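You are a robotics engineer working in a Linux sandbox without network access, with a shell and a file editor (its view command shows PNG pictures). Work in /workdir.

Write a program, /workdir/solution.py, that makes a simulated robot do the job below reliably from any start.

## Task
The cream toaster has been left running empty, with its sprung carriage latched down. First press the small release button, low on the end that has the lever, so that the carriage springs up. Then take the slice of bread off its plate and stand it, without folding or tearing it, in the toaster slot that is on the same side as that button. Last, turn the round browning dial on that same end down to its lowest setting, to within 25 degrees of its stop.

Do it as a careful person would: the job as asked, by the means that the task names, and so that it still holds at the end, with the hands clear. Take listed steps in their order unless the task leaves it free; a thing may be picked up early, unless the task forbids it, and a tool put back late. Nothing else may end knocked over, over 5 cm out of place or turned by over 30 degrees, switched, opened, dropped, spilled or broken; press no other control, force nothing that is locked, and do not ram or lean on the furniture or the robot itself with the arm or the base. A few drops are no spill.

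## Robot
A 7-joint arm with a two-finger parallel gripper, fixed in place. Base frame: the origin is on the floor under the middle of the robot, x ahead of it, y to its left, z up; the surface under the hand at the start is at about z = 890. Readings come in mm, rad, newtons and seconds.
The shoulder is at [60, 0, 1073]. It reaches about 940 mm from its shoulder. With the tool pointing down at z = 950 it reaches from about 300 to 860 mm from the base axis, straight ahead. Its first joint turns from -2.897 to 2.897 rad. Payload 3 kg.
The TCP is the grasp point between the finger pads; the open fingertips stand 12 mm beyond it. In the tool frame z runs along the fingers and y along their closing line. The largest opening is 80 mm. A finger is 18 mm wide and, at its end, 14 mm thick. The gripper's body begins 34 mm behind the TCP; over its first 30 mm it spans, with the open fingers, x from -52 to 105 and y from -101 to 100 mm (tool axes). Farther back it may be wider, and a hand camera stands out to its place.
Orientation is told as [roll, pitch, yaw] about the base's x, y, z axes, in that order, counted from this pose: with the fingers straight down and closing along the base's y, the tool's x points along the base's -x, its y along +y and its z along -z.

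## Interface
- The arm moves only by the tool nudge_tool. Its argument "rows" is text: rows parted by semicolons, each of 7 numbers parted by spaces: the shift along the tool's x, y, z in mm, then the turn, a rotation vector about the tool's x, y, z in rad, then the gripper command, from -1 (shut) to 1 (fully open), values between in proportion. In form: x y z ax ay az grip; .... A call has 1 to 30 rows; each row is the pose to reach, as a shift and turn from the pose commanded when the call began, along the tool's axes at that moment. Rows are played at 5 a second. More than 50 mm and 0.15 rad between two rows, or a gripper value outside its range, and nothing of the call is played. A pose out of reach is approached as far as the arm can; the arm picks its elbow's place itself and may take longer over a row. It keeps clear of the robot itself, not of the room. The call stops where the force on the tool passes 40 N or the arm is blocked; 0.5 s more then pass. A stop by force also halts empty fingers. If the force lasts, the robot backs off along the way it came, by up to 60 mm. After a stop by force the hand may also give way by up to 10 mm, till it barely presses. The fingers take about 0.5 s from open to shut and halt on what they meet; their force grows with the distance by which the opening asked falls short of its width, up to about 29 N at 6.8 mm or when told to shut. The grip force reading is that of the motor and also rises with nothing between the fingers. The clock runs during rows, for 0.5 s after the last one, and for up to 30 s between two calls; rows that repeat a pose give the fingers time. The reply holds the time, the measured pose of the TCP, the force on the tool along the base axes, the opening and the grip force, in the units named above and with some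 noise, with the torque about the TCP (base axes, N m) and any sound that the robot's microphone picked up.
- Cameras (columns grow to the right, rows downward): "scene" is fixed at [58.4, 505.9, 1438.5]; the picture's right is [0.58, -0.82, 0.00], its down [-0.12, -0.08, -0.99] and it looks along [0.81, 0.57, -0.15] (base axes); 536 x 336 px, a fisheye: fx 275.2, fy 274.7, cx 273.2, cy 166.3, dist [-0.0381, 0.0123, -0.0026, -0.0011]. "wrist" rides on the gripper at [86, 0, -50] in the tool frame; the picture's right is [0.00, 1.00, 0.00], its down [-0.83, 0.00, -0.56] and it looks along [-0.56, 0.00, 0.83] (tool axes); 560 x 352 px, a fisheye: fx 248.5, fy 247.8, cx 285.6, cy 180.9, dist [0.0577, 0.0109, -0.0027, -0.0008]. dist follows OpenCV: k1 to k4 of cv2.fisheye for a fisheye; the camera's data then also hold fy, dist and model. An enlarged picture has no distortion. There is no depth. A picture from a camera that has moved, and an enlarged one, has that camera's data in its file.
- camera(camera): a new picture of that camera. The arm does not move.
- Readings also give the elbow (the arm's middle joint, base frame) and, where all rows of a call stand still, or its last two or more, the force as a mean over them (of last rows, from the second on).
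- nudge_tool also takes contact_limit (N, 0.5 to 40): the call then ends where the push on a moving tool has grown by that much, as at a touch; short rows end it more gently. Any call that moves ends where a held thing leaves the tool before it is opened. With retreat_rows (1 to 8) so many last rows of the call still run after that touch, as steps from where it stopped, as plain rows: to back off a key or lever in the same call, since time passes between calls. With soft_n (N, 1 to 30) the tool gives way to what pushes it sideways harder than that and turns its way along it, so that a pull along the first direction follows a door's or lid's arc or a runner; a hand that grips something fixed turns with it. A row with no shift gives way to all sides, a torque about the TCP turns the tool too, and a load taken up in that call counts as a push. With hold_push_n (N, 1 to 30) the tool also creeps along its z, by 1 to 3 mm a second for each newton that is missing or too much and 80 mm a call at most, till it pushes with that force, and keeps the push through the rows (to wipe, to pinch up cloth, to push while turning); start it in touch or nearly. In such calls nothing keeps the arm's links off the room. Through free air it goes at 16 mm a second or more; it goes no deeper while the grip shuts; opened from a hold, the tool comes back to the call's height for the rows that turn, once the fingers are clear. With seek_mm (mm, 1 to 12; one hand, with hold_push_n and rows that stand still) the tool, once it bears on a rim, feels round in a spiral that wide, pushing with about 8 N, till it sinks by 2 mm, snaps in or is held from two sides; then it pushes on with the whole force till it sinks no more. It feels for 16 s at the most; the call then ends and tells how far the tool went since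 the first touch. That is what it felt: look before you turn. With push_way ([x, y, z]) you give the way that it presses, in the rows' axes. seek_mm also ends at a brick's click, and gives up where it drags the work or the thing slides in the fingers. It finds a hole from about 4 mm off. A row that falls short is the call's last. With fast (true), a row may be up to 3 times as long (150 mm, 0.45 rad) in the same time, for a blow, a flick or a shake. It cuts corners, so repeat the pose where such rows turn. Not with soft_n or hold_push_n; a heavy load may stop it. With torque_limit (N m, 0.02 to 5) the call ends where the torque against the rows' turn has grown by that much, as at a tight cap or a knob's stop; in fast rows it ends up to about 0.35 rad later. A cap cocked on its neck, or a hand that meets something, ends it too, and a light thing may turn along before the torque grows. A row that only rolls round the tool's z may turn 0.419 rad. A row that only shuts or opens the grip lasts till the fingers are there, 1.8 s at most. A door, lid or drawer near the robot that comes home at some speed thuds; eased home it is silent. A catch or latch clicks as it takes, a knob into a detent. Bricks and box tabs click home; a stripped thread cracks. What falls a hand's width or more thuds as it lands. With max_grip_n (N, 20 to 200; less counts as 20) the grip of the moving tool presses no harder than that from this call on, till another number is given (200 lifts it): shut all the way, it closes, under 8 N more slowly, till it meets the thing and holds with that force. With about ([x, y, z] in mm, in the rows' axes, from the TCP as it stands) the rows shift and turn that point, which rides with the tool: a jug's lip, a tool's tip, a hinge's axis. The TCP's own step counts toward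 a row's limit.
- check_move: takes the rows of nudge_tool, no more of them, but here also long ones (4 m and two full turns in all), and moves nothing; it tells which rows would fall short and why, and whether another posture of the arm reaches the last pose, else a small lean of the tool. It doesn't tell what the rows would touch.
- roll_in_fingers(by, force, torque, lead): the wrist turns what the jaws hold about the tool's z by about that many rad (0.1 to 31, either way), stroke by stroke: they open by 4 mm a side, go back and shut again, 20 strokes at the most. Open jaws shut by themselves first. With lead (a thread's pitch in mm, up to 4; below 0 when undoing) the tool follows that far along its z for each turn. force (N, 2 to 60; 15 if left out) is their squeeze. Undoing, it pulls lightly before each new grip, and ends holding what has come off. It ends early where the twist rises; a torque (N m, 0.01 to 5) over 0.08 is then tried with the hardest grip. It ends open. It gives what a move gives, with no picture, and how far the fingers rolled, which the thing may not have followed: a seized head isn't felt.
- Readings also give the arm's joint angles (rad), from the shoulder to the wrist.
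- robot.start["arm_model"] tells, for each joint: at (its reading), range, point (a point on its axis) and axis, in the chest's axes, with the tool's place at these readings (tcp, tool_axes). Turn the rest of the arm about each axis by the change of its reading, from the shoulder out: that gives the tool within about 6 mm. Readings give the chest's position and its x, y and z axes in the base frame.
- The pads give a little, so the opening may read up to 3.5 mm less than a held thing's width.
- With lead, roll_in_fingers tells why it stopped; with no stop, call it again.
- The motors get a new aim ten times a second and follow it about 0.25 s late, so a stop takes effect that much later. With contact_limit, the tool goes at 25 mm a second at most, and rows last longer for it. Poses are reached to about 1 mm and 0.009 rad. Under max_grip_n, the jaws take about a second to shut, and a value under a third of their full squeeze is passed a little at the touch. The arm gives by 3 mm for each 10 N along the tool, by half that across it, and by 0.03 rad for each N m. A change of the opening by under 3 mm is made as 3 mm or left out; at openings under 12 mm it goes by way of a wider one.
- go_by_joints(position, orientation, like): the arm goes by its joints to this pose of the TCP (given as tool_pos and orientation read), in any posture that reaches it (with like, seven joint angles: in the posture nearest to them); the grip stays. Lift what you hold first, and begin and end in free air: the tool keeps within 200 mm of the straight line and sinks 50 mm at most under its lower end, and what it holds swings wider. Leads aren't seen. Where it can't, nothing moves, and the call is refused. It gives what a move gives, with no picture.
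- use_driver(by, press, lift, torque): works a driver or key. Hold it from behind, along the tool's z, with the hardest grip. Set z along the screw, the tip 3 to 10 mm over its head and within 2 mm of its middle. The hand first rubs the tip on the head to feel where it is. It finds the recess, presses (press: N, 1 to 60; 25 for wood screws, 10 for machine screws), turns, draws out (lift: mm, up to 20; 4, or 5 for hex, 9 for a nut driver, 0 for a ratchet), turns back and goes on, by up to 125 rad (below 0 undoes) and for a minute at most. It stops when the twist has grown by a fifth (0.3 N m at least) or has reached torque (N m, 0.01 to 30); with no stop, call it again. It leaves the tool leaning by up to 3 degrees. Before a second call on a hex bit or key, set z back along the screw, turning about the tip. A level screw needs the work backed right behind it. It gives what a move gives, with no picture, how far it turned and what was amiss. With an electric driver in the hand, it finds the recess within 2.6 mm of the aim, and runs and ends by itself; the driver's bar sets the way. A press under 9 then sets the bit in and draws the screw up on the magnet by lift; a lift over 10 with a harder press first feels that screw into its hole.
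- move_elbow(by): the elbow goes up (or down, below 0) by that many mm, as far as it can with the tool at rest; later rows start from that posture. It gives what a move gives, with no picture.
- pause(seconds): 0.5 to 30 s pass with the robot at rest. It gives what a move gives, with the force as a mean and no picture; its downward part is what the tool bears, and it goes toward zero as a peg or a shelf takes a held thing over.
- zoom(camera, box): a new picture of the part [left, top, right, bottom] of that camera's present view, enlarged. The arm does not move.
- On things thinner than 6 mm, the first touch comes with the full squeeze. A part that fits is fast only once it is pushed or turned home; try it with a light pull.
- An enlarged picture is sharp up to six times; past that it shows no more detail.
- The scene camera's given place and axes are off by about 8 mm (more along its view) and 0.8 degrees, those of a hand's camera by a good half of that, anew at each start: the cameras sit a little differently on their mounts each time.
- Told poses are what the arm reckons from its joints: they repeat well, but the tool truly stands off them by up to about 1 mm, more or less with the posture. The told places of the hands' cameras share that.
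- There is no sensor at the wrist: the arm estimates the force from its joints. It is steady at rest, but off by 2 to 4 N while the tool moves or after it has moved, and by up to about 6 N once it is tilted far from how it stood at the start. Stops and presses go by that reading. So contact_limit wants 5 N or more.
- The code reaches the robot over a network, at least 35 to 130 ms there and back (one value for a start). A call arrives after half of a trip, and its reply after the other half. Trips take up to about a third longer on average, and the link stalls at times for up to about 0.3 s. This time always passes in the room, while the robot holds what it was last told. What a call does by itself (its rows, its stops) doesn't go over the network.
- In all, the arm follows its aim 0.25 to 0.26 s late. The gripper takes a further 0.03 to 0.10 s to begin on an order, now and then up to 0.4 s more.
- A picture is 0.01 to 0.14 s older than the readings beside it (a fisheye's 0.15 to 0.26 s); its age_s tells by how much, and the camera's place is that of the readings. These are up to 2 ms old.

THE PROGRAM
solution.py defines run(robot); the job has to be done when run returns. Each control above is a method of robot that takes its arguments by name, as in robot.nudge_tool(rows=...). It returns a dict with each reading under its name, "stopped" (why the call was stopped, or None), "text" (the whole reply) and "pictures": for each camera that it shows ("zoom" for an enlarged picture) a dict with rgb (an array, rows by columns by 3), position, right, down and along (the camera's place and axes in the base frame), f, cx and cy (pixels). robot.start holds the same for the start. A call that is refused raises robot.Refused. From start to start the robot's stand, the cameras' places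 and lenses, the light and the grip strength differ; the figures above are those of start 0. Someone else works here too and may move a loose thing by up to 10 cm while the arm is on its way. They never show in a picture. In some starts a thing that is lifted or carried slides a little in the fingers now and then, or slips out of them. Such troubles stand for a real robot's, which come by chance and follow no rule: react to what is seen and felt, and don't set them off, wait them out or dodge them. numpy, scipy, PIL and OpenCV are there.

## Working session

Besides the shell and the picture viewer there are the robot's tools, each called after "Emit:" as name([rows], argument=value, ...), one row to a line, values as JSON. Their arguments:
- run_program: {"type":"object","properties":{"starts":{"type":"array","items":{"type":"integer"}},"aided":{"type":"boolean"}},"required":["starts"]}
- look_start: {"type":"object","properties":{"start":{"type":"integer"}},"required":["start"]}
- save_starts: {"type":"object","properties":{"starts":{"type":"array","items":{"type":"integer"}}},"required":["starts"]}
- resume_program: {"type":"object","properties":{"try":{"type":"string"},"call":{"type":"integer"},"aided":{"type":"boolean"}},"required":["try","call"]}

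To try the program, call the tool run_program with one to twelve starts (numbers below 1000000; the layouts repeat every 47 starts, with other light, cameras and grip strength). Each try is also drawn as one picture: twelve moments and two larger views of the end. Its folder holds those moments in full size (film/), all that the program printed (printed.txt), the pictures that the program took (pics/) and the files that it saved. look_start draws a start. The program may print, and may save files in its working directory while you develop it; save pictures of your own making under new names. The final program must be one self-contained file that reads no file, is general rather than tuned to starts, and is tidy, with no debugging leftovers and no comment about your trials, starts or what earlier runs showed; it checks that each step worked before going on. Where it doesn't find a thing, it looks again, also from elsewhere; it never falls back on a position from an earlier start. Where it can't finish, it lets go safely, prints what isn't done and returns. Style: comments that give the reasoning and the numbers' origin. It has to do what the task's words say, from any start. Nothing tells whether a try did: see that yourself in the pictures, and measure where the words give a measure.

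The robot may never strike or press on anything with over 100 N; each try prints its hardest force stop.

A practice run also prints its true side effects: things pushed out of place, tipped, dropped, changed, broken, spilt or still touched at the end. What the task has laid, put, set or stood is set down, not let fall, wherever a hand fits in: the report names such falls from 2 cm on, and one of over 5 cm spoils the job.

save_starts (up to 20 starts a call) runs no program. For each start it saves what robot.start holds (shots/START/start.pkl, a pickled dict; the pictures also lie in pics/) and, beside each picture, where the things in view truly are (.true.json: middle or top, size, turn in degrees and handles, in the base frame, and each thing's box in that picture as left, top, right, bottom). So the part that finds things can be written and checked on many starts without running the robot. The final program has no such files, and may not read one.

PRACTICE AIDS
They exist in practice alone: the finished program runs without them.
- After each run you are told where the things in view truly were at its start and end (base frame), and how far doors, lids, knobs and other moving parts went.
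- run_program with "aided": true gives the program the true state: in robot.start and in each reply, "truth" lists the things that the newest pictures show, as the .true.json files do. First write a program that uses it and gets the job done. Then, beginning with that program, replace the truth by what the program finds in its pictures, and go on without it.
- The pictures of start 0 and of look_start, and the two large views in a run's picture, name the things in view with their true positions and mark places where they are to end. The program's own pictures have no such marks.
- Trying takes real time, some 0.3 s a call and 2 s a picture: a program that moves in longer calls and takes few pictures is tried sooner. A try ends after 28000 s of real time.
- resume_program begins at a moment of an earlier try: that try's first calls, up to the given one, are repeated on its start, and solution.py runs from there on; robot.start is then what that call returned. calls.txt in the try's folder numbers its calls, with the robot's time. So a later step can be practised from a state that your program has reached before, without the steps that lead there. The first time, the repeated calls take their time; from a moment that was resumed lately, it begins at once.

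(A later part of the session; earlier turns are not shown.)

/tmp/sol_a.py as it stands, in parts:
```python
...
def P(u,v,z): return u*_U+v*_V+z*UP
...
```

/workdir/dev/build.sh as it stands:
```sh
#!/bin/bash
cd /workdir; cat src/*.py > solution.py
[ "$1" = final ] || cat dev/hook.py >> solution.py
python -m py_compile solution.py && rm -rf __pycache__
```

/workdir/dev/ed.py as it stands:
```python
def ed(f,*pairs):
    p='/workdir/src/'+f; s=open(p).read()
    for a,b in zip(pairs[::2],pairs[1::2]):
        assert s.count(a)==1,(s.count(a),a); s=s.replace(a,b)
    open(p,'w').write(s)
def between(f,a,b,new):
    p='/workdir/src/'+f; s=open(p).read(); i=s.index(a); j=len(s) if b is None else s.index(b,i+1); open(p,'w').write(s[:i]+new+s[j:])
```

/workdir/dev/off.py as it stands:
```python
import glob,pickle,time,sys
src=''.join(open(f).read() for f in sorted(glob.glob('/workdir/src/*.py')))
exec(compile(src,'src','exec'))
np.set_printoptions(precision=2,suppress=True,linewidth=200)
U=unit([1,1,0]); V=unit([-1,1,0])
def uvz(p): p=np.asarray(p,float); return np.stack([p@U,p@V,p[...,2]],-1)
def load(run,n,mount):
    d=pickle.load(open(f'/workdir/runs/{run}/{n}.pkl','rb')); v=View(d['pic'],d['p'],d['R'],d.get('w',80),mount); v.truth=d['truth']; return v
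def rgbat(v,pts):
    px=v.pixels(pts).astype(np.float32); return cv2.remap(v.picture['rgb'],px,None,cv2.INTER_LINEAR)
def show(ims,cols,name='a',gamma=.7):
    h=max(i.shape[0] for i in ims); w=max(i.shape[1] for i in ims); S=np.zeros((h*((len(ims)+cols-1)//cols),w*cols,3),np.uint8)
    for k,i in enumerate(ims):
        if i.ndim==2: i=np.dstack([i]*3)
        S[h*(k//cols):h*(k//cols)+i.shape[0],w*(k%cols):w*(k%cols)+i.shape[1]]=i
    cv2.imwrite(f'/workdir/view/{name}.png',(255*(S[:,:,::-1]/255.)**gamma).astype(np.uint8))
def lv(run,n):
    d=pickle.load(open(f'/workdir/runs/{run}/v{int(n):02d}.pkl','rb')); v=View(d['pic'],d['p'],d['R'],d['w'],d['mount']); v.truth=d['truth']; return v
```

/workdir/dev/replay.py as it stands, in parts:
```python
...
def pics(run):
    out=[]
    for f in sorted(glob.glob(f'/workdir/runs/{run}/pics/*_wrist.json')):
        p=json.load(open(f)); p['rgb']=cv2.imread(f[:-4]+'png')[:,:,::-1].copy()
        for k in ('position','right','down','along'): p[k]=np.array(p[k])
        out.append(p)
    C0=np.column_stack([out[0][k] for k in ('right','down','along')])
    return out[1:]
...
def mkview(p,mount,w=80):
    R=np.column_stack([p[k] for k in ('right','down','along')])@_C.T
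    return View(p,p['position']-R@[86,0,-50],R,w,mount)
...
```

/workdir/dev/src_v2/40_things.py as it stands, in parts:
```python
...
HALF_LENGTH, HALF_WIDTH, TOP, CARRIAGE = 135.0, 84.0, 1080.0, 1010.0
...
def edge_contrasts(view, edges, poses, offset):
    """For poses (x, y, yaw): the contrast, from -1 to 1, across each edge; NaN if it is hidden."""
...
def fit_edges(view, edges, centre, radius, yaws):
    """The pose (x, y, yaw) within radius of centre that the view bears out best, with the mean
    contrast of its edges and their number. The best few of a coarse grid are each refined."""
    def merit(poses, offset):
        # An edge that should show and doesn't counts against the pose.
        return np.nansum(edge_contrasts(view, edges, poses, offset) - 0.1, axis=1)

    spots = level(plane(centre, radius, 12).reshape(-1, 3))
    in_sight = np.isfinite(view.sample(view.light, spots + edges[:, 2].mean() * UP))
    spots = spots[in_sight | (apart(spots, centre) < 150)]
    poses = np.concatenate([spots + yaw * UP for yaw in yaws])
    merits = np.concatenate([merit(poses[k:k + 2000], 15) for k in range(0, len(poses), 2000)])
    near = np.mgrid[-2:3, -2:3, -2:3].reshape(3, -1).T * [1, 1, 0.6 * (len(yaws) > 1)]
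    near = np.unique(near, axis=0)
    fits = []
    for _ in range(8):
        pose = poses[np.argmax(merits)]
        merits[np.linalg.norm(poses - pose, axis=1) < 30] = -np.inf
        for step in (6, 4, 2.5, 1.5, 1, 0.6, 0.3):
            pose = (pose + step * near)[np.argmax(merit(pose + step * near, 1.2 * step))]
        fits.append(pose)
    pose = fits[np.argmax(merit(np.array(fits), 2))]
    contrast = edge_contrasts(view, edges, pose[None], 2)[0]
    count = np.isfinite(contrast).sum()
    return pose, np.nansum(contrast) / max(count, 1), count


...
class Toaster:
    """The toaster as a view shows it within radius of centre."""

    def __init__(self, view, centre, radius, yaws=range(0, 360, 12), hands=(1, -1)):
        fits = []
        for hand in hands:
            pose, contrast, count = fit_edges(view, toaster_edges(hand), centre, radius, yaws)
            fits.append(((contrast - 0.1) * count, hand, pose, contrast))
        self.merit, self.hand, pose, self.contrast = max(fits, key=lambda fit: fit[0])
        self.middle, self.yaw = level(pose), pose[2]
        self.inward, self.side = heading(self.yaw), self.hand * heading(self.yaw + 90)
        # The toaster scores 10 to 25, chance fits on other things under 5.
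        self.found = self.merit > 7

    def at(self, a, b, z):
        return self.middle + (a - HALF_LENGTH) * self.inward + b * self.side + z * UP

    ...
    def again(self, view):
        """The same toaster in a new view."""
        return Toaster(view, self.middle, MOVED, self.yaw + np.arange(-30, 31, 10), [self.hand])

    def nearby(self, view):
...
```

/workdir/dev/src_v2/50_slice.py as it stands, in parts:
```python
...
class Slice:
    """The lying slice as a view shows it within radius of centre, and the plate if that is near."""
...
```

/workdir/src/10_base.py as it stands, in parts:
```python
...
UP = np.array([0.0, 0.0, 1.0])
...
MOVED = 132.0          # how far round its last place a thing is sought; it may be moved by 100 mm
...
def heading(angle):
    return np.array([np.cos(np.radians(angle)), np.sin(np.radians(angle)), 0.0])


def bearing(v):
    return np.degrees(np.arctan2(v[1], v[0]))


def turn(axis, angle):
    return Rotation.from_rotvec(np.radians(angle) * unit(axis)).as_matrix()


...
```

```bash
cd /workdir; python - <<'E'
import sys; sys.path.insert(0,'dev')
from ed import *
ed('40_things.py','''        for step in (6, 4, 2.5, 1.5, 1, 0.6, 0.3):
            pose = (pose + step * near)[np.argmax(merit(pose + step * near, 1.2 * step))]
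''','''        # Turns go round the edges in sight, so that a turn doesn't need a shift to make up for it.
        shown = np.isfinite(edge_contrasts(view, edges, pose[None], 2)[0])
        pivot = turn(UP, pose[2]) @ np.average(edges[:, :3], axis=0, weights=shown + 1e-6)
        moves = near - np.radians(near[:, 2:]) * np.cross(UP, pivot)
        for step in (6, 4, 2.5, 1.5, 1, 0.6, 0.3):
            pose = (pose + step * moves)[np.argmax(merit(pose + step * moves, 1.2 * step))]
''','''        """The same toaster in a new view."""
        return Toaster(view, self.middle, MOVED, self.yaw + np.arange(-30, 31, 10), [self.hand])
''','''        """The same toaster in a new view. From high up the dial and the button look much alike,
        so it is the low views that decide which side the button is on."""
        hands = (1, -1) if view.tcp[2] < TOP + 30 else [self.hand]
        return Toaster(view, self.middle, MOVED, self.yaw + np.arange(-30, 31, 10), hands)
''')
E
OMP_NUM_THREADS=1 python dev/evalt.py; python dev/replay.py 052_start44 | head -24
```

```text
high0 44 mean [-2.67 -0.16 -0.28] sd [4.69 2.95 0.65] max [12.35  6.81  2.62] merit min 14.5 hand margin [1.53 1.83 2.13]
high 44 mean [-1.39  0.31 -0.24] sd [0.95 0.74 0.19] max [3.15 1.67 0.7 ] merit min 15.6 hand margin [2.17 2.34 2.57]
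low 44 mean [0.38 0.12 1.04] sd [0.74 0.65 0.78] max [1.71 1.23 2.29] merit min 14.8 hand margin [6.63 7.48 7.68]
face 131 mean [0.36 0.11 0.82] sd [0.91 0.86 0.54] max [2.95 2.49 2.08] merit min 17.3 hand margin [8.55 8.69 8.76]
held 42 mean [-1.19  0.34  0.08] sd [0.9  1.03 0.29] max [3.07 2.61 0.91] merit min 13.0 hand margin [1.97 2.13 2.3 ]
view 0 [ 273.  264. 1262.]
     face [613.6 157.3] yaw 44.5 hand -1 merit 9.3 c 0.29
view 1 [ 524.  160. 1263.]
     face [609.1  98. ] yaw 45.5 hand -1 merit 14.9 c 0.40
view 2 [ 518.   98. 1262.]
     face [607.2  97.4] yaw 45.2 hand -1 merit 15.0 c 0.40
view 3 [ 457.    8. 1181.]
view 4 [ 456.  187. 1180.]
view 5 [ 456.   99. 1093.]
   mount [-3.33  3.77 -0.94] [ 0.4  -8.02  4.43]
     face [618.  100.6] yaw 45.7 hand 1 merit 17.8 c 0.78
view 6 [ 509.  206. 1032.]
     face [618.  100.1] yaw 45.0 hand 1 merit 17.7 c 0.76
view 7 [ 482.  135. 1031.]
     face [617.6 100.8] yaw 45.0 hand 1 merit 19.4 c 0.85
view 8 [ 485.  103. 1032.]
     face [618.1 100.6] yaw 45.5 hand 1 merit 19.3 c 0.84
view 9 [ 434.   93. 1032.]
     face [617.2 100.8] yaw 45.5 hand 1 merit 19.0 c 0.83
view 10 [497.  95. 960.]
     face [617.8 101. ] yaw 44.7 hand 1 merit 19.1 c 0.83
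view 11 [ 423.   89. 1031.]
     face [618.3 100.8] yaw 44.7 hand 1 merit 19.4 c 0.85
view 12 [ 486.   97. 1032.]
```

```bash
cd /workdir; cat > dev/evals.py <<'E'
import sys; sys.path.insert(0,'/workdir/dev')
from replay import *
from multiprocessing import Pool
cv2.setNumThreads(1)
D=pickle.load(open('/workdir/view/set.pkl','rb'))
def one(run):
    d=D[run]; P=pics(run); face=d['face']; out=[]
    for i,T in enumerate(d['tcps']):
        if abs(T[2]-1261)<5 and abs(np.hypot(T[0],T[1])-380)<8:
            v=mkview(P[i],np.zeros(6)); aim=bearing(v.tcp)
            t=Toaster(v,650*heading(aim),420); s=Slice(v,650*heading(aim),420)
            e=uvz(t.at(0,0,0))[:2]-face; es=uvz(s.middle)[:2]-face-[-138.6,-290.2]
            out.append((run,i,aim,np.hypot(*e),(t.yaw-45+180)%360-180,t.hand,t.merit,np.hypot(*es),s.quality))
    return out
if __name__=='__main__':
    R=sum(Pool().map(one,list(D)),[]); print(len(R))
    good=[r for r in R if r[3]<30 and abs(r[4])<15]; bad=[r for r in R if r not in good]
    print('good merits',np.sort([r[6] for r in good])[:8], 'wrong hand',sum(r[5]<0 for r in good))
    for r in sorted(bad,key=lambda r:-r[6])[:8]: print('bad %s %d aim %.0f off %.0f yaw %.0f hand %d merit %.1f'%r[:7])
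    print('slice good',np.sort([r[8] for r in R if r[7]<20])[:8])
    for r in sorted([r for r in R if r[7]>=20],key=lambda r:-r[8])[:5]: print('bad slice %s %d aim %.0f'%r[:3],'off %.0f q %.2f'%r[7:])
E
time OMP_NUM_THREADS=1 python dev/evals.py
```

```text
100
good merits [ 9.7  10.24 11.73 12.6  13.35 13.42 14.02 14.82] wrong hand 0
bad 052_start44 0 aim 89 off 57 yaw -1 hand -1 merit 9.3
bad 052_start46 0 aim 20 off 42 yaw -0 hand -1 merit 8.5
bad 018_start13 0 aim 94 off 44 yaw -2 hand -1 merit 7.0
bad 037_start37 1 aim -28 off 1052 yaw -84 hand -1 merit 4.6
bad 037_start36 1 aim -30 off 979 yaw -85 hand 1 merit 4.3
bad 037_start37 0 aim 7 off 327 yaw 14 hand -1 merit 3.4
bad 018_start11 0 aim 92 off 168 yaw -51 hand -1 merit 3.2
bad 019_start22 0 aim 97 off 163 yaw 7 hand -1 merit 2.9
slice good [0.22 0.29 0.4  0.41 0.41 0.41 0.54 0.55]
bad slice 018_start11 0 aim 92 off 356 q 0.28
bad slice 052_start770021 0 aim 72 off 41 q 0.27
bad slice 037_start36 1 aim -30 off 278 q 0.25
bad slice 018_start17 0 aim 88 off 604 q 0.25
bad slice 052_start61234 0 aim 91 off 373 q 0.24
real	4m49.852s
user	7m30.875s
sys	1m35.135s
```

```bash
cd /workdir; python - <<'E'
import sys; sys.path.insert(0,'dev')
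from ed import *
ed('40_things.py','''    def __init__(self, view, centre, radius, yaws=range(0, 360, 12), hands=(1, -1)):
        fits = []
''','''    def __init__(self, view, centre, radius, yaws=None, hands=(1, -1)):
        if yaws is None:                       # any turn that leaves the controls within reach
            yaws = bearing(centre) + np.arange(-120, 121, 12)
        fits = []
''')
E
dev/build.sh; python -c "
import random; random.seed(7); print([47*random.randrange(3,21000)+k for k in (44,40,46,13,11,22,36,2,7,17,24,31)])"
```

```text
[498902, 232502, 608226, 74508, 111683, 825436, 145125, 563297, 897660, 89458, 781634, 330817]
```

Emit:
run_program(starts=[44,61234,101,2345,13579,86420,123457,250001,333333,480007,654321,888888])

```text
start 44: the program ran to its end; ended at 165 s after 115 calls; force stops 0; side effects: none; picture: runs/053_start44/film.png
truly, at the start (base frame, mm): slice of bread middle [473.0, 204.0, 903.0]; left toaster slot top [441.0, 622.0, 935.0], turned 45.0 degrees; toaster browning dial middle [383.0, 482.0, 928.0], turned to 100.0 degrees (shut 0.0, open 250.0); dish paste tub middle [63.0, 629.0, 908.0], turned -45.0 degrees
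truly, at the end (base frame, mm): toaster cancel button middle [342.0, 528.0, 928.0], slid to -0.0 (shut 0.0, open 2.0); slice of bread middle [430.0, 604.0, 1059.0]; left toaster slot top [441.0, 623.0, 1010.0], turned 45.0 degrees; toaster browning dial middle [382.0, 483.0, 928.0], turned to 0.1 degrees (shut 0.0, open 250.0); toaster lever middle [439.0, 581.0, 1016.0], slid to -0.0 (shut 0.0, open 76.0); toaster middle [461.0, 603.0, 985.0], turned -45.0 degrees; side plate middle [474.0, 205.0, 900.0], turned -45.0 degrees; dish paste tub middle [63.0, 629.0, 908.0], turned -45.0 degrees; kettle switch middle [290.0, 747.0, 928.0], turned to 0.0 degrees (shut 0.0, open 14.0); lid middle [721.0, 481.0, 1100.0], turned -45.0 degrees
truly, parts that move: toaster browning dial turns from 0 (shut) to 250 (open) degrees: 100 at the start, 0.1 to 100 on the way, 0.1 at the end; toaster cancel button slides from 0 (shut) to 2 (open) mm: -0 at the start, -0 to 0.6 on the way, -0 at the end; toaster lever slides from 0 (shut) to 76 (open) mm: 75.2 at the start, -0 to 75.4 on the way, -0 at the end; kettle switch turns from 0 (shut) to 14 (open) degrees: 0 at the start, 0 to 0 on the way, 0 at the end; kettle lid turns from 0 (shut) to 82 (open) degrees: -0 at the start, -0 to -0 on the way, -0 at the end; top drawer slides from 0 (shut) to 380 (open) mm: 0 at the start, 0 to 0 on the way, 0 at the end; worktop light switch turns from -9 (shut) to 9 (open) degrees: 9 at the start, 9 to 9 on the way, 9 at the end; spray bottle trigger turns from 0 (shut) to 20 (open) degrees: -0 at the start, -0 to -0 on the way, -0 at the end

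start 61234: the program ran to its end; ended at 172 s after 118 calls; force stops 1, the hardest at 40 N; side effects: none; picture: runs/053_start61234/film.png
truly, at the start (base frame, mm): slice of bread middle [438.0, 240.0, 903.0]; toaster browning dial middle [347.0, 517.0, 928.0], turned to 100.0 degrees (shut 0.0, open 250.0); dish paste tub middle [28.0, 665.0, 908.0], turned -45.0 degrees
truly, at the end (base frame, mm): toaster cancel button middle [309.0, 560.0, 928.0], slid to -0.0 (shut 0.0, open 2.0); slice of bread middle [387.0, 647.0, 1060.0]; left toaster slot top [406.0, 656.0, 1010.0], turned 46.0 degrees; toaster browning dial middle [349.0, 515.0, 928.0], turned to 0.0 degrees (shut 0.0, open 250.0); toaster lever middle [404.0, 614.0, 1016.0], slid to -0.0 (shut 0.0, open 76.0); toaster middle [426.0, 637.0, 985.0], turned -44.0 degrees; side plate middle [438.0, 241.0, 900.0], turned -45.0 degrees; lid middle [686.0, 516.0, 1100.0], turned -45.0 degrees; dish paste tub middle [28.0, 665.0, 908.0], turned -45.0 degrees; kettle switch middle [255.0, 782.0, 928.0], turned to 0.0 degrees (shut 0.0, open 14.0)
truly, parts that move: toaster browning dial turns from 0 (shut) to 250 (open) degrees: 100 at the start, -0 to 100 on the way, 0 at the end; toaster cancel button slides from 0 (shut) to 2 (open) mm: -0 at the start, -0 to 1.6 on the way, -0 at the end; toaster lever slides from 0 (shut) to 76 (open) mm: 75.2 at the start, -0 to 75.4 on the way, -0 at the end; kettle lid turns from 0 (shut) to 82 (open) degrees: -0 at the start, -0 to -0 on the way, -0 at the end; kettle switch turns from 0 (shut) to 14 (open) degrees: 0 at the start, 0 to 0 on the way, 0 at the end; top drawer slides from 0 (shut) to 380 (open) mm: 0 at the start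, 0 to 0 on the way, 0 at the end; worktop light switch turns from -9 (shut) to 9 (open) degrees: 9 at the start, 9 to 9 on the way, 9 at the end; hood light switch turns from -9 (shut) to 9 (open) degrees: 9 at the start, 9 to 9 on the way, 9 at the end

start 101: the program ran to its end; ended at 169 s after 121 calls; force stops 0; side effects: none; picture: runs/053_start101/film.png
truly, at the start (base frame, mm): toaster cancel button middle [272.0, 527.0, 928.0], slid to -0.0 (shut 0.0, open 2.0); slice of bread middle [403.0, 204.0, 903.0]; toaster browning dial middle [312.0, 482.0, 928.0], turned to 100.0 degrees (shut 0.0, open 250.0); side plate middle [403.0, 205.0, 900.0], turned -45.0 degrees; toaster lever middle [368.0, 581.0, 941.0], slid to 75.2 (shut 0.0, open 76.0); toaster middle [390.0, 603.0, 985.0], turned -45.0 degrees; lid middle [650.0, 481.0, 1100.0], turned -45.0 degrees
truly, at the end (base frame, mm): toaster cancel button middle [271.0, 529.0, 928.0], slid to -0.0 (shut 0.0, open 2.0); slice of bread middle [358.0, 604.0, 1059.0]; left toaster slot top [370.0, 623.0, 1010.0], turned 45.0 degrees; toaster browning dial middle [311.0, 483.0, 928.0], turned to 0.0 degrees (shut 0.0, open 250.0); toaster lever middle [368.0, 582.0, 1016.0], slid to -0.0 (shut 0.0, open 76.0); toaster middle [390.0, 603.0, 985.0], turned -45.0 degrees; side plate middle [403.0, 205.0, 900.0], turned -45.0 degrees; dish paste tub middle [-7.0, 629.0, 908.0], turned -45.0 degrees; kettle switch middle [220.0, 747.0, 928.0], turned to 0.0 degrees (shut 0.0, open 14.0); lid middle [650.0, 481.0, 1100.0], turned -45.0 degrees
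truly, parts that move: toaster cancel button slides from 0 (shut) to 2 (open) mm: -0 at the start, -0 to 1.7 on the way, -0 at the end; toaster browning dial turns from 0 (shut) to 250 (open) degrees: 100 at the start, -0 to 100.2 on the way, 0 at the end; toaster lever slides from 0 (shut) to 76 (open) mm: 75.2 at the start, -0 to 75.4 on the way, -0 at the end; kettle lid turns from 0 (shut) to 82 (open) degrees: -0 at the start, -0 to -0 on the way, -0 at the end; kettle switch turns from 0 (shut) to 14 (open) degrees: 0 at the start, 0 to 0 on the way, 0 at the end; top drawer slides from 0 (shut) to 380 (open) mm: 0 at the start, 0 to 0 on the way, 0 at the end; worktop light switch turns from -9 (shut) to 9 (open) degrees: 9 at the start, 9 to 9 on the way, 9 at the end; spray bottle trigger turns from 0 (shut) to 20 (open) degrees: -0 at the start, -0 to -0 on the way, -0 at the end

start 2345: the program ran to its end; ended at 160 s after 116 calls; force stops 0; side effects: none; picture: runs/053_start2345/film.png
truly, at the start (base frame, mm): slice of bread middle [473.0, 204.0, 903.0]; toaster browning dial middle [383.0, 482.0, 928.0], turned to 100.0 degrees (shut 0.0, open 250.0); dish paste tub middle [63.0, 629.0, 908.0], turned -45.0 degrees; kettle switch middle [290.0, 747.0, 928.0], turned to 0.0 degrees (shut 0.0, open 14.0)
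truly, at the end (base frame, mm): toaster cancel button middle [343.0, 527.0, 928.0], slid to -0.0 (shut 0.0, open 2.0); slice of bread middle [431.0, 602.0, 1060.0]; toaster browning dial middle [383.0, 482.0, 928.0], turned to 0.0 degrees (shut 0.0, open 250.0); toaster lever middle [439.0, 581.0, 1016.0], slid to -0.0 (shut 0.0, open 76.0); toaster middle [461.0, 603.0, 985.0], turned -45.0 degrees; side plate middle [474.0, 205.0, 900.0], turned -45.0 degrees; dish paste tub middle [63.0, 629.0, 908.0], turned -45.0 degrees; kettle switch middle [290.0, 747.0, 928.0], turned to 0.0 degrees (shut 0.0, open 14.0); lid middle [721.0, 481.0, 1100.0], turned -45.0 degrees
truly, parts that move: toaster browning dial turns from 0 (shut) to 250 (open) degrees: 100 at the start, 0 to 100 on the way, 0 at the end; kettle switch turns from 0 (shut) to 14 (open) degrees: 0 at the start, 0 to 0 on the way, 0 at the end; toaster cancel button slides from 0 (shut) to 2 (open) mm: -0 at the start, -0 to 1.1 on the way, -0 at the end; toaster lever slides from 0 (shut) to 76 (open) mm: 75.2 at the start, -0 to 75.2 on the way, -0 at the end; kettle lid turns from 0 (shut) to 82 (open) degrees: -0 at the start, -0 to -0 on the way, -0 at the end; top drawer slides from 0 (shut) to 380 (open) mm: 0 at the start, 0 to 0 on the way, 0 at the end; worktop light switch turns from -9 (shut) to 9 (open) degrees: 9 at the start, 9 to 9 on the way, 9 at the end; spray bottle trigger turns from 0 (shut) to 20 (open) degrees: -0 at the start, -0 to -0 on the way, -0 at the end

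start 13579: the program ran to its end; ended at 162 s after 115 calls; force stops 0; side effects: none; picture: runs/053_start13579/film.png
truly, at the start (base frame, mm): slice of bread middle [473.0, 204.0, 903.0]; left toaster slot top [441.0, 622.0, 935.0], turned 45.0 degrees; toaster browning dial middle [383.0, 482.0, 928.0], turned to 100.0 degrees (shut 0.0, open 250.0); dish paste tub middle [63.0, 629.0, 908.0], turned -45.0 degrees; toaster middle [461.0, 603.0, 985.0], turned -45.0 degrees; toaster lever middle [439.0, 581.0, 941.0], slid to 75.2 (shut 0.0, open 76.0); kettle lid middle [322.0, 852.0, 1105.0], turned to -0.0 degrees (shut 0.0, open 82.0); kettle switch middle [290.0, 747.0, 928.0], turned to 0.0 degrees (shut 0.0, open 14.0); kettle middle [342.0, 832.0, 1004.0], turned -45.0 degrees
truly, at the end (base frame, mm): toaster cancel button middle [342.0, 528.0, 928.0], slid to -0.0 (shut 0.0, open 2.0); slice of bread middle [430.0, 605.0, 1059.0]; toaster browning dial middle [382.0, 483.0, 928.0], turned to 0.0 degrees (shut 0.0, open 250.0); toaster lever middle [439.0, 581.0, 1016.0], slid to -0.0 (shut 0.0, open 76.0); toaster middle [461.0, 603.0, 985.0], turned -45.0 degrees; side plate middle [474.0, 205.0, 900.0], turned -45.0 degrees; dish paste tub middle [63.0, 629.0, 908.0], turned -45.0 degrees; kettle switch middle [290.0, 747.0, 928.0], turned to 0.0 degrees (shut 0.0, open 14.0); lid middle [721.0, 481.0, 1100.0], turned -45.0 degrees
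truly, parts that move: toaster browning dial turns from 0 (shut) to 250 (open) degrees: 100 at the start, -0 to 100 on the way, 0 at the end; toaster lever slides from 0 (shut) to 76 (open) mm: 75.2 at the start, -0 to 75.4 on the way, -0 at the end; kettle lid turns from 0 (shut) to 82 (open) degrees: -0 at the start, -0 to -0 on the way, -0 at the end; kettle switch turns from 0 (shut) to 14 (open) degrees: 0 at the start, 0 to 0 on the way, 0 at the end; toaster cancel button slides from 0 (shut) to 2 (open) mm: -0 at the start, -0 to 0.9 on the way, -0 at the end; top drawer slides from 0 (shut) to 380 (open) mm: 0 at the start, 0 to 0 on the way, 0 at the end; spray bottle trigger turns from 0 (shut) to 20 (open) degrees: -0 at the start, -0 to -0 on the way, -0 at the end; worktop light switch turns from -9 (shut) to 9 (open) degrees: 9 at the start, 9 to 9 on the way, 9 at the end

start 86420: the program ran to its end; ended at 159 s after 116 calls; force stops 0; side effects: none; picture: runs/053_start86420/film.png
truly, at the start (base frame, mm): slice of bread middle [438.0, 240.0, 903.0]; toaster browning dial middle [348.0, 517.0, 928.0], turned to 100.0 degrees (shut 0.0, open 250.0); side plate middle [438.0, 240.0, 900.0], turned -45.0 degrees; lid middle [686.0, 516.0, 1100.0], turned -45.0 degrees; sandwich pack cover middle [651.0, 348.0, 939.0], turned -51.0 degrees; ham sandwich middle [654.0, 350.0, 916.0]; toaster middle [426.0, 638.0, 985.0], turned -45.0 degrees; toaster lever middle [404.0, 616.0, 941.0], slid to 75.2 (shut 0.0, open 76.0); sandwich pack middle [654.0, 350.0, 894.0], turned -51.0 degrees; still water bottle middle [686.0, 516.0, 996.0], turned -45.0 degrees; sandwich pack cover middle [726.0, 266.0, 939.0], turned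 -37.0 degrees; cheese sandwich middle [728.0, 268.0, 915.0]
truly, at the end (base frame, mm): toaster cancel button middle [309.0, 561.0, 928.0], slid to -0.0 (shut 0.0, open 2.0); slice of bread middle [395.0, 636.0, 1060.0]; toaster browning dial middle [349.0, 516.0, 928.0], turned to 0.0 degrees (shut 0.0, open 250.0); toaster lever middle [404.0, 615.0, 1016.0], slid to -0.0 (shut 0.0, open 76.0); toaster middle [426.0, 637.0, 985.0], turned -45.0 degrees; side plate middle [438.0, 240.0, 900.0], turned -45.0 degrees; dish paste tub middle [28.0, 665.0, 908.0], turned -45.0 degrees; kettle switch middle [255.0, 782.0, 928.0], turned to 0.0 degrees (shut 0.0, open 14.0); lid middle [686.0, 516.0, 1100.0], turned -45.0 degrees
truly, parts that move: toaster browning dial turns from 0 (shut) to 250 (open) degrees: 100 at the start, -0 to 100 on the way, 0 at the end; toaster lever slides from 0 (shut) to 76 (open) mm: 75.2 at the start, -0 to 75.4 on the way, -0 at the end; kettle lid turns from 0 (shut) to 82 (open) degrees: -0 at the start, -0 to -0 on the way, -0 at the end; toaster cancel button slides from 0 (shut) to 2 (open) mm: -0 at the start, -0 to 0.9 on the way, -0 at the end; kettle switch turns from 0 (shut) to 14 (open) degrees: 0 at the start, 0 to 0 on the way, 0 at the end; top drawer slides from 0 (shut) to 380 (open) mm: 0 at the start, 0 to 0 on the way, 0 at the end; worktop light switch turns from -9 (shut) to 9 (open) degrees: 9 at the start, 9 to 9 on the way, 9 at the end; hood light switch turns from -9 (shut) to 9 (open) degrees: 9 at the start, 9 to 9 on the way, 9 at the end

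start 123457: the program ran to its end; ended at 165 s after 114 calls; force stops 0; side effects: none; picture: runs/053_start123457/film.png
truly, at the start (base frame, mm): toaster cancel button middle [343.0, 527.0, 928.0], slid to -0.0 (shut 0.0, open 2.0); slice of bread middle [473.0, 204.0, 903.0]; toaster browning dial middle [383.0, 482.0, 928.0], turned to 100.0 degrees (shut 0.0, open 250.0); side plate middle [474.0, 205.0, 900.0], turned -45.0 degrees; sandwich pack cover middle [686.0, 312.0, 939.0], turned -51.0 degrees; ham sandwich middle [689.0, 315.0, 916.0]; lid middle [721.0, 481.0, 1100.0], turned -45.0 degrees; sandwich pack middle [689.0, 315.0, 894.0], turned -51.0 degrees; sandwich pack cover middle [761.0, 230.0, 939.0], turned -37.0 degrees; cheese sandwich middle [764.0, 233.0, 915.0]; sandwich pack middle [764.0, 233.0, 894.0], turned -37.0 degrees; still water bottle middle [721.0, 481.0, 996.0], turned -45.0 degrees
truly, at the end (base frame, mm): toaster cancel button middle [343.0, 527.0, 928.0], slid to -0.0 (shut 0.0, open 2.0); slice of bread middle [423.0, 612.0, 1059.0]; toaster browning dial middle [383.0, 482.0, 928.0], turned to 0.0 degrees (shut 0.0, open 250.0); toaster lever middle [439.0, 580.0, 1016.0], slid to -0.0 (shut 0.0, open 76.0); toaster middle [461.0, 602.0, 985.0], turned -45.0 degrees; side plate middle [474.0, 205.0, 900.0], turned -45.0 degrees; dish paste tub middle [64.0, 629.0, 908.0], turned -45.0 degrees; kettle switch middle [291.0, 747.0, 928.0], turned to 0.0 degrees (shut 0.0, open 14.0); lid middle [721.0, 481.0, 1100.0], turned -45.0 degrees
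truly, parts that move: toaster cancel button slides from 0 (shut) to 2 (open) mm: -0 at the start, -0 to 0.9 on the way, -0 at the end; toaster browning dial turns from 0 (shut) to 250 (open) degrees: 100 at the start, -0 to 100 on the way, 0 at the end; toaster lever slides from 0 (shut) to 76 (open) mm: 75.2 at the start, -0 to 75.4 on the way, -0 at the end; kettle lid turns from 0 (shut) to 82 (open) degrees: -0 at the start, -0 to -0 on the way, -0 at the end; kettle switch turns from 0 (shut) to 14 (open) degrees: 0 at the start, 0 to 0 on the way, 0 at the end; top drawer slides from 0 (shut) to 380 (open) mm: 0 at the start, 0 to 0 on the way, 0 at the end; spray bottle trigger turns from 0 (shut) to 20 (open) degrees: -0 at the start, -0 to -0 on the way, -0 at the end; hood light switch turns from -9 (shut) to 9 (open) degrees: 9 at the start, 9 to 9 on the way, 9 at the end

start 250001: the program ran to its end; ended at 195 s after 140 calls; force stops 0; side effects: none; picture: runs/053_start250001/film.png
truly, at the start (base frame, mm): toaster cancel button middle [378.0, 492.0, 928.0], slid to -0.0 (shut 0.0, open 2.0); slice of bread middle [509.0, 169.0, 903.0]; toaster browning dial middle [418.0, 447.0, 928.0], turned to 100.0 degrees (shut 0.0, open 250.0); side plate middle [509.0, 170.0, 900.0], turned -45.0 degrees
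truly, at the end (base frame, mm): toaster cancel button middle [379.0, 491.0, 928.0], slid to -0.0 (shut 0.0, open 2.0); slice of bread middle [453.0, 573.0, 1060.0]; toaster browning dial middle [419.0, 446.0, 928.0], turned to 0.0 degrees (shut 0.0, open 250.0); toaster lever middle [475.0, 545.0, 1016.0], slid to -0.0 (shut 0.0, open 76.0); toaster middle [496.0, 567.0, 985.0], turned -45.0 degrees; side plate middle [509.0, 170.0, 900.0], turned -45.0 degrees; dish paste tub middle [99.0, 594.0, 908.0], turned -45.0 degrees; kettle switch middle [326.0, 711.0, 928.0], turned to 0.0 degrees (shut 0.0, open 14.0); lid middle [756.0, 446.0, 1100.0], turned -45.0 degrees
truly, parts that move: toaster cancel button slides from 0 (shut) to 2 (open) mm: -0 at the start, -0 to 0.8 on the way, -0 at the end; toaster browning dial turns from 0 (shut) to 250 (open) degrees: 100 at the start, 0 to 100 on the way, 0 at the end; toaster lever slides from 0 (shut) to 76 (open) mm: 75.2 at the start, -0 to 75.2 on the way, -0 at the end; kettle lid turns from 0 (shut) to 82 (open) degrees: -0 at the start, -0 to -0 on the way, -0 at the end; kettle switch turns from 0 (shut) to 14 (open) degrees: 0 at the start, 0 to 0 on the way, 0 at the end; top drawer slides from 0 (shut) to 380 (open) mm: 0 at the start, 0 to 0 on the way, 0 at the end; worktop light switch turns from -9 (shut) to 9 (open) degrees: 9 at the start, 9 to 9 on the way, 9 at the end; spray bottle trigger turns from 0 (shut) to 20 (open) degrees: -0 at the start, -0 to -0 on the way, -0 at the end

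start 333333: the program ran to its end; ended at 178 s after 132 calls; force stops 0; side effects: none; picture: runs/053_start333333/film.png
truly, at the start (base frame, mm): toaster cancel button middle [378.0, 562.0, 928.0], slid to -0.0 (shut 0.0, open 2.0); slice of bread middle [509.0, 240.0, 903.0]; toaster browning dial middle [418.0, 517.0, 928.0], turned to 100.0 degrees (shut 0.0, open 250.0); side plate middle [509.0, 240.0, 900.0], turned -45.0 degrees; sandwich pack cover middle [797.0, 266.0, 939.0], turned -37.0 degrees; sandwich pack cover middle [722.0, 348.0, 939.0], turned -51.0 degrees
truly, at the end (base frame, mm): toaster cancel button middle [378.0, 566.0, 928.0], slid to -0.0 (shut 0.0, open 2.0); slice of bread middle [457.0, 646.0, 1059.0]; toaster browning dial middle [417.0, 520.0, 928.0], turned to 0.0 degrees (shut 0.0, open 250.0); toaster lever middle [474.0, 618.0, 1016.0], slid to -0.0 (shut 0.0, open 76.0); toaster middle [497.0, 640.0, 985.0], turned -46.0 degrees; side plate middle [508.0, 242.0, 900.0], turned -46.0 degrees; dish paste tub middle [99.0, 665.0, 908.0], turned -45.0 degrees; kettle switch middle [326.0, 782.0, 928.0], turned to 0.0 degrees (shut 0.0, open 14.0); lid middle [757.0, 516.0, 1100.0], turned -45.0 degrees
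truly, parts that move: toaster cancel button slides from 0 (shut) to 2 (open) mm: -0 at the start, -0 to 1 on the way, -0 at the end; toaster browning dial turns from 0 (shut) to 250 (open) degrees: 100 at the start, -0 to 100 on the way, 0 at the end; toaster lever slides from 0 (shut) to 76 (open) mm: 75.2 at the start, -0 to 75.4 on the way, -0 at the end; kettle lid turns from 0 (shut) to 82 (open) degrees: -0 at the start, -0 to -0 on the way, -0 at the end; kettle switch turns from 0 (shut) to 14 (open) degrees: 0 at the start, 0 to 0 on the way, 0 at the end; top drawer slides from 0 (shut) to 380 (open) mm: 0 at the start, 0 to 0 on the way, 0 at the end; spray bottle trigger turns from 0 (shut) to 20 (open) degrees: -0 at the start, -0 to -0 on the way, -0 at the end; hood light switch turns from -9 (shut) to 9 (open) degrees: 9 at the start, 9 to 9 on the way, 9 at the end

start 480007: the program ran to its end; ended at 165 s after 118 calls; force stops 0; side effects: none; picture: runs/053_start480007/film.png
truly, at the start (base frame, mm): toaster cancel button middle [343.0, 527.0, 928.0], slid to -0.0 (shut 0.0, open 2.0); slice of bread middle [473.0, 204.0, 903.0]; toaster browning dial middle [383.0, 482.0, 928.0], turned to 100.0 degrees (shut 0.0, open 250.0); side plate middle [474.0, 205.0, 900.0], turned -45.0 degrees
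truly, at the end (base frame, mm): toaster cancel button middle [343.0, 527.0, 928.0], slid to -0.0 (shut 0.0, open 2.0); slice of bread middle [420.0, 610.0, 1060.0]; toaster browning dial middle [383.0, 482.0, 928.0], turned to 0.2 degrees (shut 0.0, open 250.0); toaster lever middle [439.0, 581.0, 1016.0], slid to -0.0 (shut 0.0, open 76.0); toaster middle [461.0, 603.0, 985.0], turned -45.0 degrees; side plate middle [474.0, 205.0, 900.0], turned -45.0 degrees; dish paste tub middle [64.0, 629.0, 908.0], turned -45.0 degrees; kettle switch middle [291.0, 747.0, 928.0], turned to 0.0 degrees (shut 0.0, open 14.0); lid middle [721.0, 481.0, 1100.0], turned -45.0 degrees
truly, parts that move: toaster cancel button slides from 0 (shut) to 2 (open) mm: -0 at the start, -0 to 0.5 on the way, -0 at the end; toaster browning dial turns from 0 (shut) to 250 (open) degrees: 100 at the start, 0.1 to 100 on the way, 0.2 at the end; toaster lever slides from 0 (shut) to 76 (open) mm: 75.2 at the start, -0 to 75.2 on the way, -0 at the end; kettle lid turns from 0 (shut) to 82 (open) degrees: -0 at the start, -0 to -0 on the way, -0 at the end; kettle switch turns from 0 (shut) to 14 (open) degrees: 0 at the start, 0 to 0 on the way, 0 at the end; top drawer slides from 0 (shut) to 380 (open) mm: 0 at the start, 0 to 0 on the way, 0 at the end; worktop light switch turns from -9 (shut) to 9 (open) degrees: 9 at the start, 9 to 9 on the way, 9 at the end; spray bottle trigger turns from 0 (shut) to 20 (open) degrees: -0 at the start, -0 to -0 on the way, -0 at the end

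start 654321: the program ran to its end; ended at 154 s after 116 calls; force stops 0; side effects: none; picture: runs/053_start654321/film.png
truly, at the start (base frame, mm): toaster cancel button middle [308.0, 562.0, 928.0], slid to -0.0 (shut 0.0, open 2.0); slice of bread middle [438.0, 240.0, 903.0]; toaster browning dial middle [348.0, 517.0, 928.0], turned to 100.0 degrees (shut 0.0, open 250.0); side plate middle [438.0, 240.0, 900.0], turned -45.0 degrees; sandwich pack cover middle [651.0, 348.0, 939.0], turned -51.0 degrees; lid middle [686.0, 516.0, 1100.0], turned -45.0 degrees; ham sandwich middle [654.0, 350.0, 916.0]; sandwich pack middle [654.0, 350.0, 894.0], turned -51.0 degrees; toaster lever middle [404.0, 616.0, 941.0], slid to 75.2 (shut 0.0, open 76.0); toaster middle [426.0, 638.0, 985.0], turned -45.0 degrees; sandwich pack cover middle [726.0, 266.0, 939.0], turned -37.0 degrees; still water bottle middle [686.0, 516.0, 996.0], turned -45.0 degrees; cheese sandwich middle [728.0, 268.0, 915.0]
truly, at the end (base frame, mm): toaster cancel button middle [309.0, 560.0, 928.0], slid to -0.0 (shut 0.0, open 2.0); slice of bread middle [387.0, 646.0, 1060.0]; toaster browning dial middle [349.0, 515.0, 928.0], turned to 0.0 degrees (shut 0.0, open 250.0); toaster lever middle [404.0, 615.0, 1016.0], slid to -0.0 (shut 0.0, open 76.0); toaster middle [426.0, 637.0, 985.0], turned -44.0 degrees; side plate middle [438.0, 240.0, 900.0], turned -45.0 degrees; lid middle [686.0, 516.0, 1100.0], turned -45.0 degrees; dish paste tub middle [28.0, 665.0, 908.0], turned -45.0 degrees; kettle switch middle [255.0, 782.0, 928.0], turned to 0.0 degrees (shut 0.0, open 14.0)
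truly, parts that move: toaster cancel button slides from 0 (shut) to 2 (open) mm: -0 at the start, -0 to 1.8 on the way, -0 at the end; toaster browning dial turns from 0 (shut) to 250 (open) degrees: 100 at the start, 0 to 100 on the way, 0 at the end; toaster lever slides from 0 (shut) to 76 (open) mm: 75.2 at the start, -0 to 75.4 on the way, -0 at the end; kettle lid turns from 0 (shut) to 82 (open) degrees: -0 at the start, -0 to -0 on the way, -0 at the end; kettle switch turns from 0 (shut) to 14 (open) degrees: 0 at the start, 0 to 0 on the way, 0 at the end; top drawer slides from 0 (shut) to 380 (open) mm: 0 at the start, 0 to 0 on the way, 0 at the end; worktop light switch turns from -9 (shut) to 9 (open) degrees: 9 at the start, 9 to 9 on the way, 9 at the end; hood light switch turns from -9 (shut) to 9 (open) degrees: 9 at the start, 9 to 9 on the way, 9 at the end

start 888888: the program ran to its end; ended at 158 s after 117 calls; force stops 0; side effects: none; picture: runs/053_start888888/film.png
truly, at the start (base frame, mm): toaster cancel button middle [343.0, 598.0, 928.0], slid to -0.0 (shut 0.0, open 2.0); slice of bread middle [473.0, 275.0, 903.0]; toaster browning dial middle [383.0, 553.0, 928.0], turned to 100.0 degrees (shut 0.0, open 250.0); side plate middle [474.0, 276.0, 900.0], turned -45.0 degrees; sandwich pack cover middle [686.0, 383.0, 939.0], turned -51.0 degrees; ham sandwich middle [689.0, 386.0, 916.0]; sandwich pack middle [689.0, 386.0, 894.0], turned -51.0 degrees; lid middle [721.0, 552.0, 1100.0], turned -45.0 degrees; sandwich pack cover middle [761.0, 301.0, 939.0], turned -37.0 degrees; toaster lever middle [439.0, 651.0, 941.0], slid to 75.2 (shut 0.0, open 76.0); toaster middle [461.0, 673.0, 985.0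], turned -45.0 degrees; cheese sandwich middle [764.0, 304.0, 915.0]; still water bottle middle [721.0, 552.0, 996.0], turned -45.0 degrees; sandwich pack middle [764.0, 304.0, 894.0], turned -37.0 degrees
truly, at the end (base frame, mm): toaster cancel button middle [343.0, 598.0, 928.0], slid to -0.0 (shut 0.0, open 2.0); slice of bread middle [431.0, 674.0, 1060.0]; left toaster slot top [441.0, 693.0, 1010.0], turned 45.0 degrees; toaster browning dial middle [382.0, 553.0, 928.0], turned to 0.2 degrees (shut 0.0, open 250.0); toaster lever middle [439.0, 652.0, 1016.0], slid to -0.0 (shut 0.0, open 76.0); toaster middle [461.0, 674.0, 985.0], turned -45.0 degrees; side plate middle [474.0, 276.0, 900.0], turned -45.0 degrees; dish paste tub middle [63.0, 700.0, 908.0], turned -45.0 degrees; kettle switch middle [290.0, 817.0, 928.0], turned to 0.0 degrees (shut 0.0, open 14.0); lid middle [721.0, 552.0, 1100.0], turned -45.0 degrees
truly, parts that move: toaster cancel button slides from 0 (shut) to 2 (open) mm: -0 at the start, -0 to 0.8 on the way, -0 at the end; toaster browning dial turns from 0 (shut) to 250 (open) degrees: 100 at the start, 0.2 to 100 on the way, 0.2 at the end; toaster lever slides from 0 (shut) to 76 (open) mm: 75.2 at the start, -0 to 75.4 on the way, -0 at the end; kettle lid turns from 0 (shut) to 82 (open) degrees: -0 at the start, -0 to -0 on the way, -0 at the end; kettle switch turns from 0 (shut) to 14 (open) degrees: 0 at the start, 0 to 0 on the way, 0 at the end; top drawer slides from 0 (shut) to 380 (open) mm: 0 at the start, 0 to 0 on the way, 0 at the end; spray bottle trigger turns from 0 (shut) to 20 (open) degrees: -0 at the start, -0 to -0 on the way, -0 at the end; hood light switch turns from -9 (shut) to 9 (open)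 degrees: 9 at the start, 9 to 9 on the way, 9 at the end
```

```bash
cd /workdir; python dev/sum.py 053 | cut -c1-330; python dev/margins.py 053
```

```text
053_start101 T17 T16 T16 T18 T16 pop T19 S.25(466,-115,262) S.65(428,-138,57) S.80(430,-138,57) S.84(429,-138,57) push68 S.82(386,-188,54) [95 row 3: left [378.4, -197.6, 977.4] w 3.8 gf 2.6] scoop(3.8 gf 2.5) T15 h[72. 1.7] T5 h[72. 2.1] stands True T14 T18 T15 T15 dial 102.0 T19 T16 T16 dial -2.0
053_start123457 T28 T23 T19 T19 T15 pop T20 S.78(480,-189,57) S.87(479,-190,57) S.85(480,-192,57) push69 S.83(436,-239,50) scoop(3.8 gf 3.6) T22 h[74.5 -5.4] T6 h[74. -5.4] stands True T15 T20 T16 T16 dial 102.0 T19 T16 T16 dial -2.0
053_start13579 T23 T18 T19 T20 T14 pop T20 S.70(479,-187,57) S.92(479,-188,57) S.93(479,-188,57) push68 S.89(437,-237,56) scoop(3.9 gf 3.2) T20 h[73.5 2.2] T6 h[73. 2.9] stands True T21 T20 T14 T14 dial 100.0 T20 T14 T14 dial 0.0
053_start2345 T14 T15 T17 T19 T15 pop T19 S.59(477,-187,57) S.84(479,-189,57) S.94(480,-190,57) push68 S.89(440,-238,48) scoop(3.8 gf 3.7) T16 h[75. -3.] T7 h[74. -3.7] stands True T17 T19 T14 T14 dial 98.0 T19 T14 T14 dial -2.0
053_start250001 T23 T19 T18 T19 T16 pop T19 S.68(480,-238,57) S.92(479,-240,57) S.94(480,-240,57) push68 S.90(443,-288,46) S.83(444,-291,46) push8 S.87(436,-292,42) [104 row 2: left [412.2, -310.1, 950.3] w 4.3 gf 1.7] scoop(3.1 gf 3.8) T20 h[81. 0.2] T5 h[81. 0.6] stands True T13 T20 T16 T16 dial 98.0 T19 T16 T16 dial 12.0 T20 
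053_start333333 T4 T4 T16 T20 T18 T20 T15 pop T19 S.62(530,-189,57) S.88(531,-187,57) S.90(528,-187,57) push68 S.87(492,-234,57) [95 row 2: left [469.7, -262.1, 949.8] w 3.7 gf 3.6] scoop(3.7 gf 3.6) T18 h[77. 3.3] T6 h[77. 3.4] stands True T14 T20 T15 T15 dial 90.0 T20 T14 T14 dial 20.0 T20 T15 T15 dial 4.0
053_start44 T8 T16 T18 T19 T16 pop T19 S.66(479,-187,57) S.92(479,-188,57) S.93(479,-190,57) push68 S.90(437,-236,57) scoop(3.8 gf 3.9) T19 h[73.5 0.7] T7 h[73.5 0.4] stands True T19 T20 T16 T16 dial 100.0 T20 T16 T16 dial 0.0
053_start480007 T20 T20 T18 T19 T16 pop T19 S.64(474,-188,57) S.84(477,-189,57) S.86(475,-190,56) push69 S.83(435,-237,51) scoop(3.8 gf 3.6) T19 h[75. -1.9] T7 h[74.5 -2.5] stands True T14 T19 T16 T16 dial 100.0 T20 T16 T16 dial 0.0
053_start61234 T7 T22 T17 T18 T19 T16 pop T20 S.68(479,-139,57) S.85(479,-140,57) S.85(480,-141,57) push68 S.83(436,-188,57) scoop(3.8 gf 3.5) T21 h[74. -2.3] T6 h[73.5 -2. ] stands True T15 T19 T15 T15 dial 98.0 T20 T16 T16 dial 0.0
053_start654321 T23 T23 T19 T20 T15 pop T20 S.76(480,-139,57) S.86(479,-139,57) S.86(479,-140,57) push69 S.85(436,-188,58) scoop(4.3 gf 2.5) T21 h[76. -3.] T5 h[75.5 -2.3] stands True T16 T20 T16 T16 dial 98.0 T20 T16 T16 dial 2.0
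053_start86420 T14 T15 T17 T19 T16 pop T18 S.63(476,-139,57) S.89(478,-140,57) S.87(479,-140,57) push68 S.88(440,-190,46) scoop(3.8 gf 3.4) T15 h[75.5 -4.1] T4 h[76. -3.9] stands True T16 T19 T14 T14 dial 100.0 T19 T16 T16 dial 0.0
053_start888888 T18 T17 T18 T19 T16 pop T19 S.66(528,-138,57) S.89(528,-138,57) S.89(529,-140,57) push69 S.85(488,-187,50) [86 row 2: left [463.7, -210.9, 950.4] w 4.2 gf 2.2] scoop(3.6 gf 4.3) T19 h[74.5 -2.2] T7 h[74. -2.7] stands True T18 T19 T16 T16 dial 100.0 T20 T16 T16 dial -2.0
start101 L84 T17/0.44 T16/0.42 c-1.6 c1.1 T15/0.41 h0.85 h0.83 s91/0.72 T14/0.38 d1.6 d1.3
start123457 L110 T28/0.65 T23/0.56 c-1.6 c1.2 T22/0.54 h0.86 h0.87 s108/0.64 T15/0.40 d1.4 d1.4
start13579 L111 T23/0.67 T18/0.47 c-1.7 c1.0 T20/0.53 h0.88 h0.83 s88/0.71 T21/0.51 d1.4 d1.1
start2345 L133 T14/0.38 T15/0.40 c-1.3 c1.2 T16/0.45 h0.86 T7/0.57 h0.83 s94/0.71 T17/0.43 d1.2 d1.4
start250001 L106 T23/0.57 T19/0.48 c-1.5 c1.2 T20/0.49 h0.87 h0.87 s101/0.65 T13/0.36 d1.3 d1.2 d1.2
start333333 L118 T16/0.49 T20/0.51 c-1.4 c1.3 T18/0.47 h0.86 h0.84 s102/0.59 T14/0.38 d1.1 d1.1 d1.2
start44 L114 T8/0.26 T16/0.41 c-1.5 c1.3 T19/0.47 h0.87 h0.85 s90/0.70 T19/0.48 d1.6 d1.3
start480007 L101 T20/0.60 T20/0.50 c-1.6 c1.2 T19/0.48 h0.85 T7/0.54 h0.83 s101/0.65 T14/0.39 d1.5 d1.5
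start61234 L122 T22/0.54 T17/0.45 c-1.5 c1.2 T21/0.52 h0.87 h0.83 s105/0.67 T15/0.40 d1.5 d1.4
start654321 L96 T23/0.60 T23/0.55 c-1.7 c1.1 T21/0.53 h0.84 h0.83 s109/0.69 T16/0.42 d1.6 d1.1
start86420 L94 T14/0.45 T15/0.39 c-1.5 c1.2 T15/0.40 h0.88 h0.84 s95/0.76 T16/0.43 d1.2 d1.3
start888888 L90 T18/0.57 T17/0.45 c-1.6 c1.2 T19/0.48 h0.87 T7/0.56 h0.86 s94/0.75 T18/0.46 d1.6 d1.4
```

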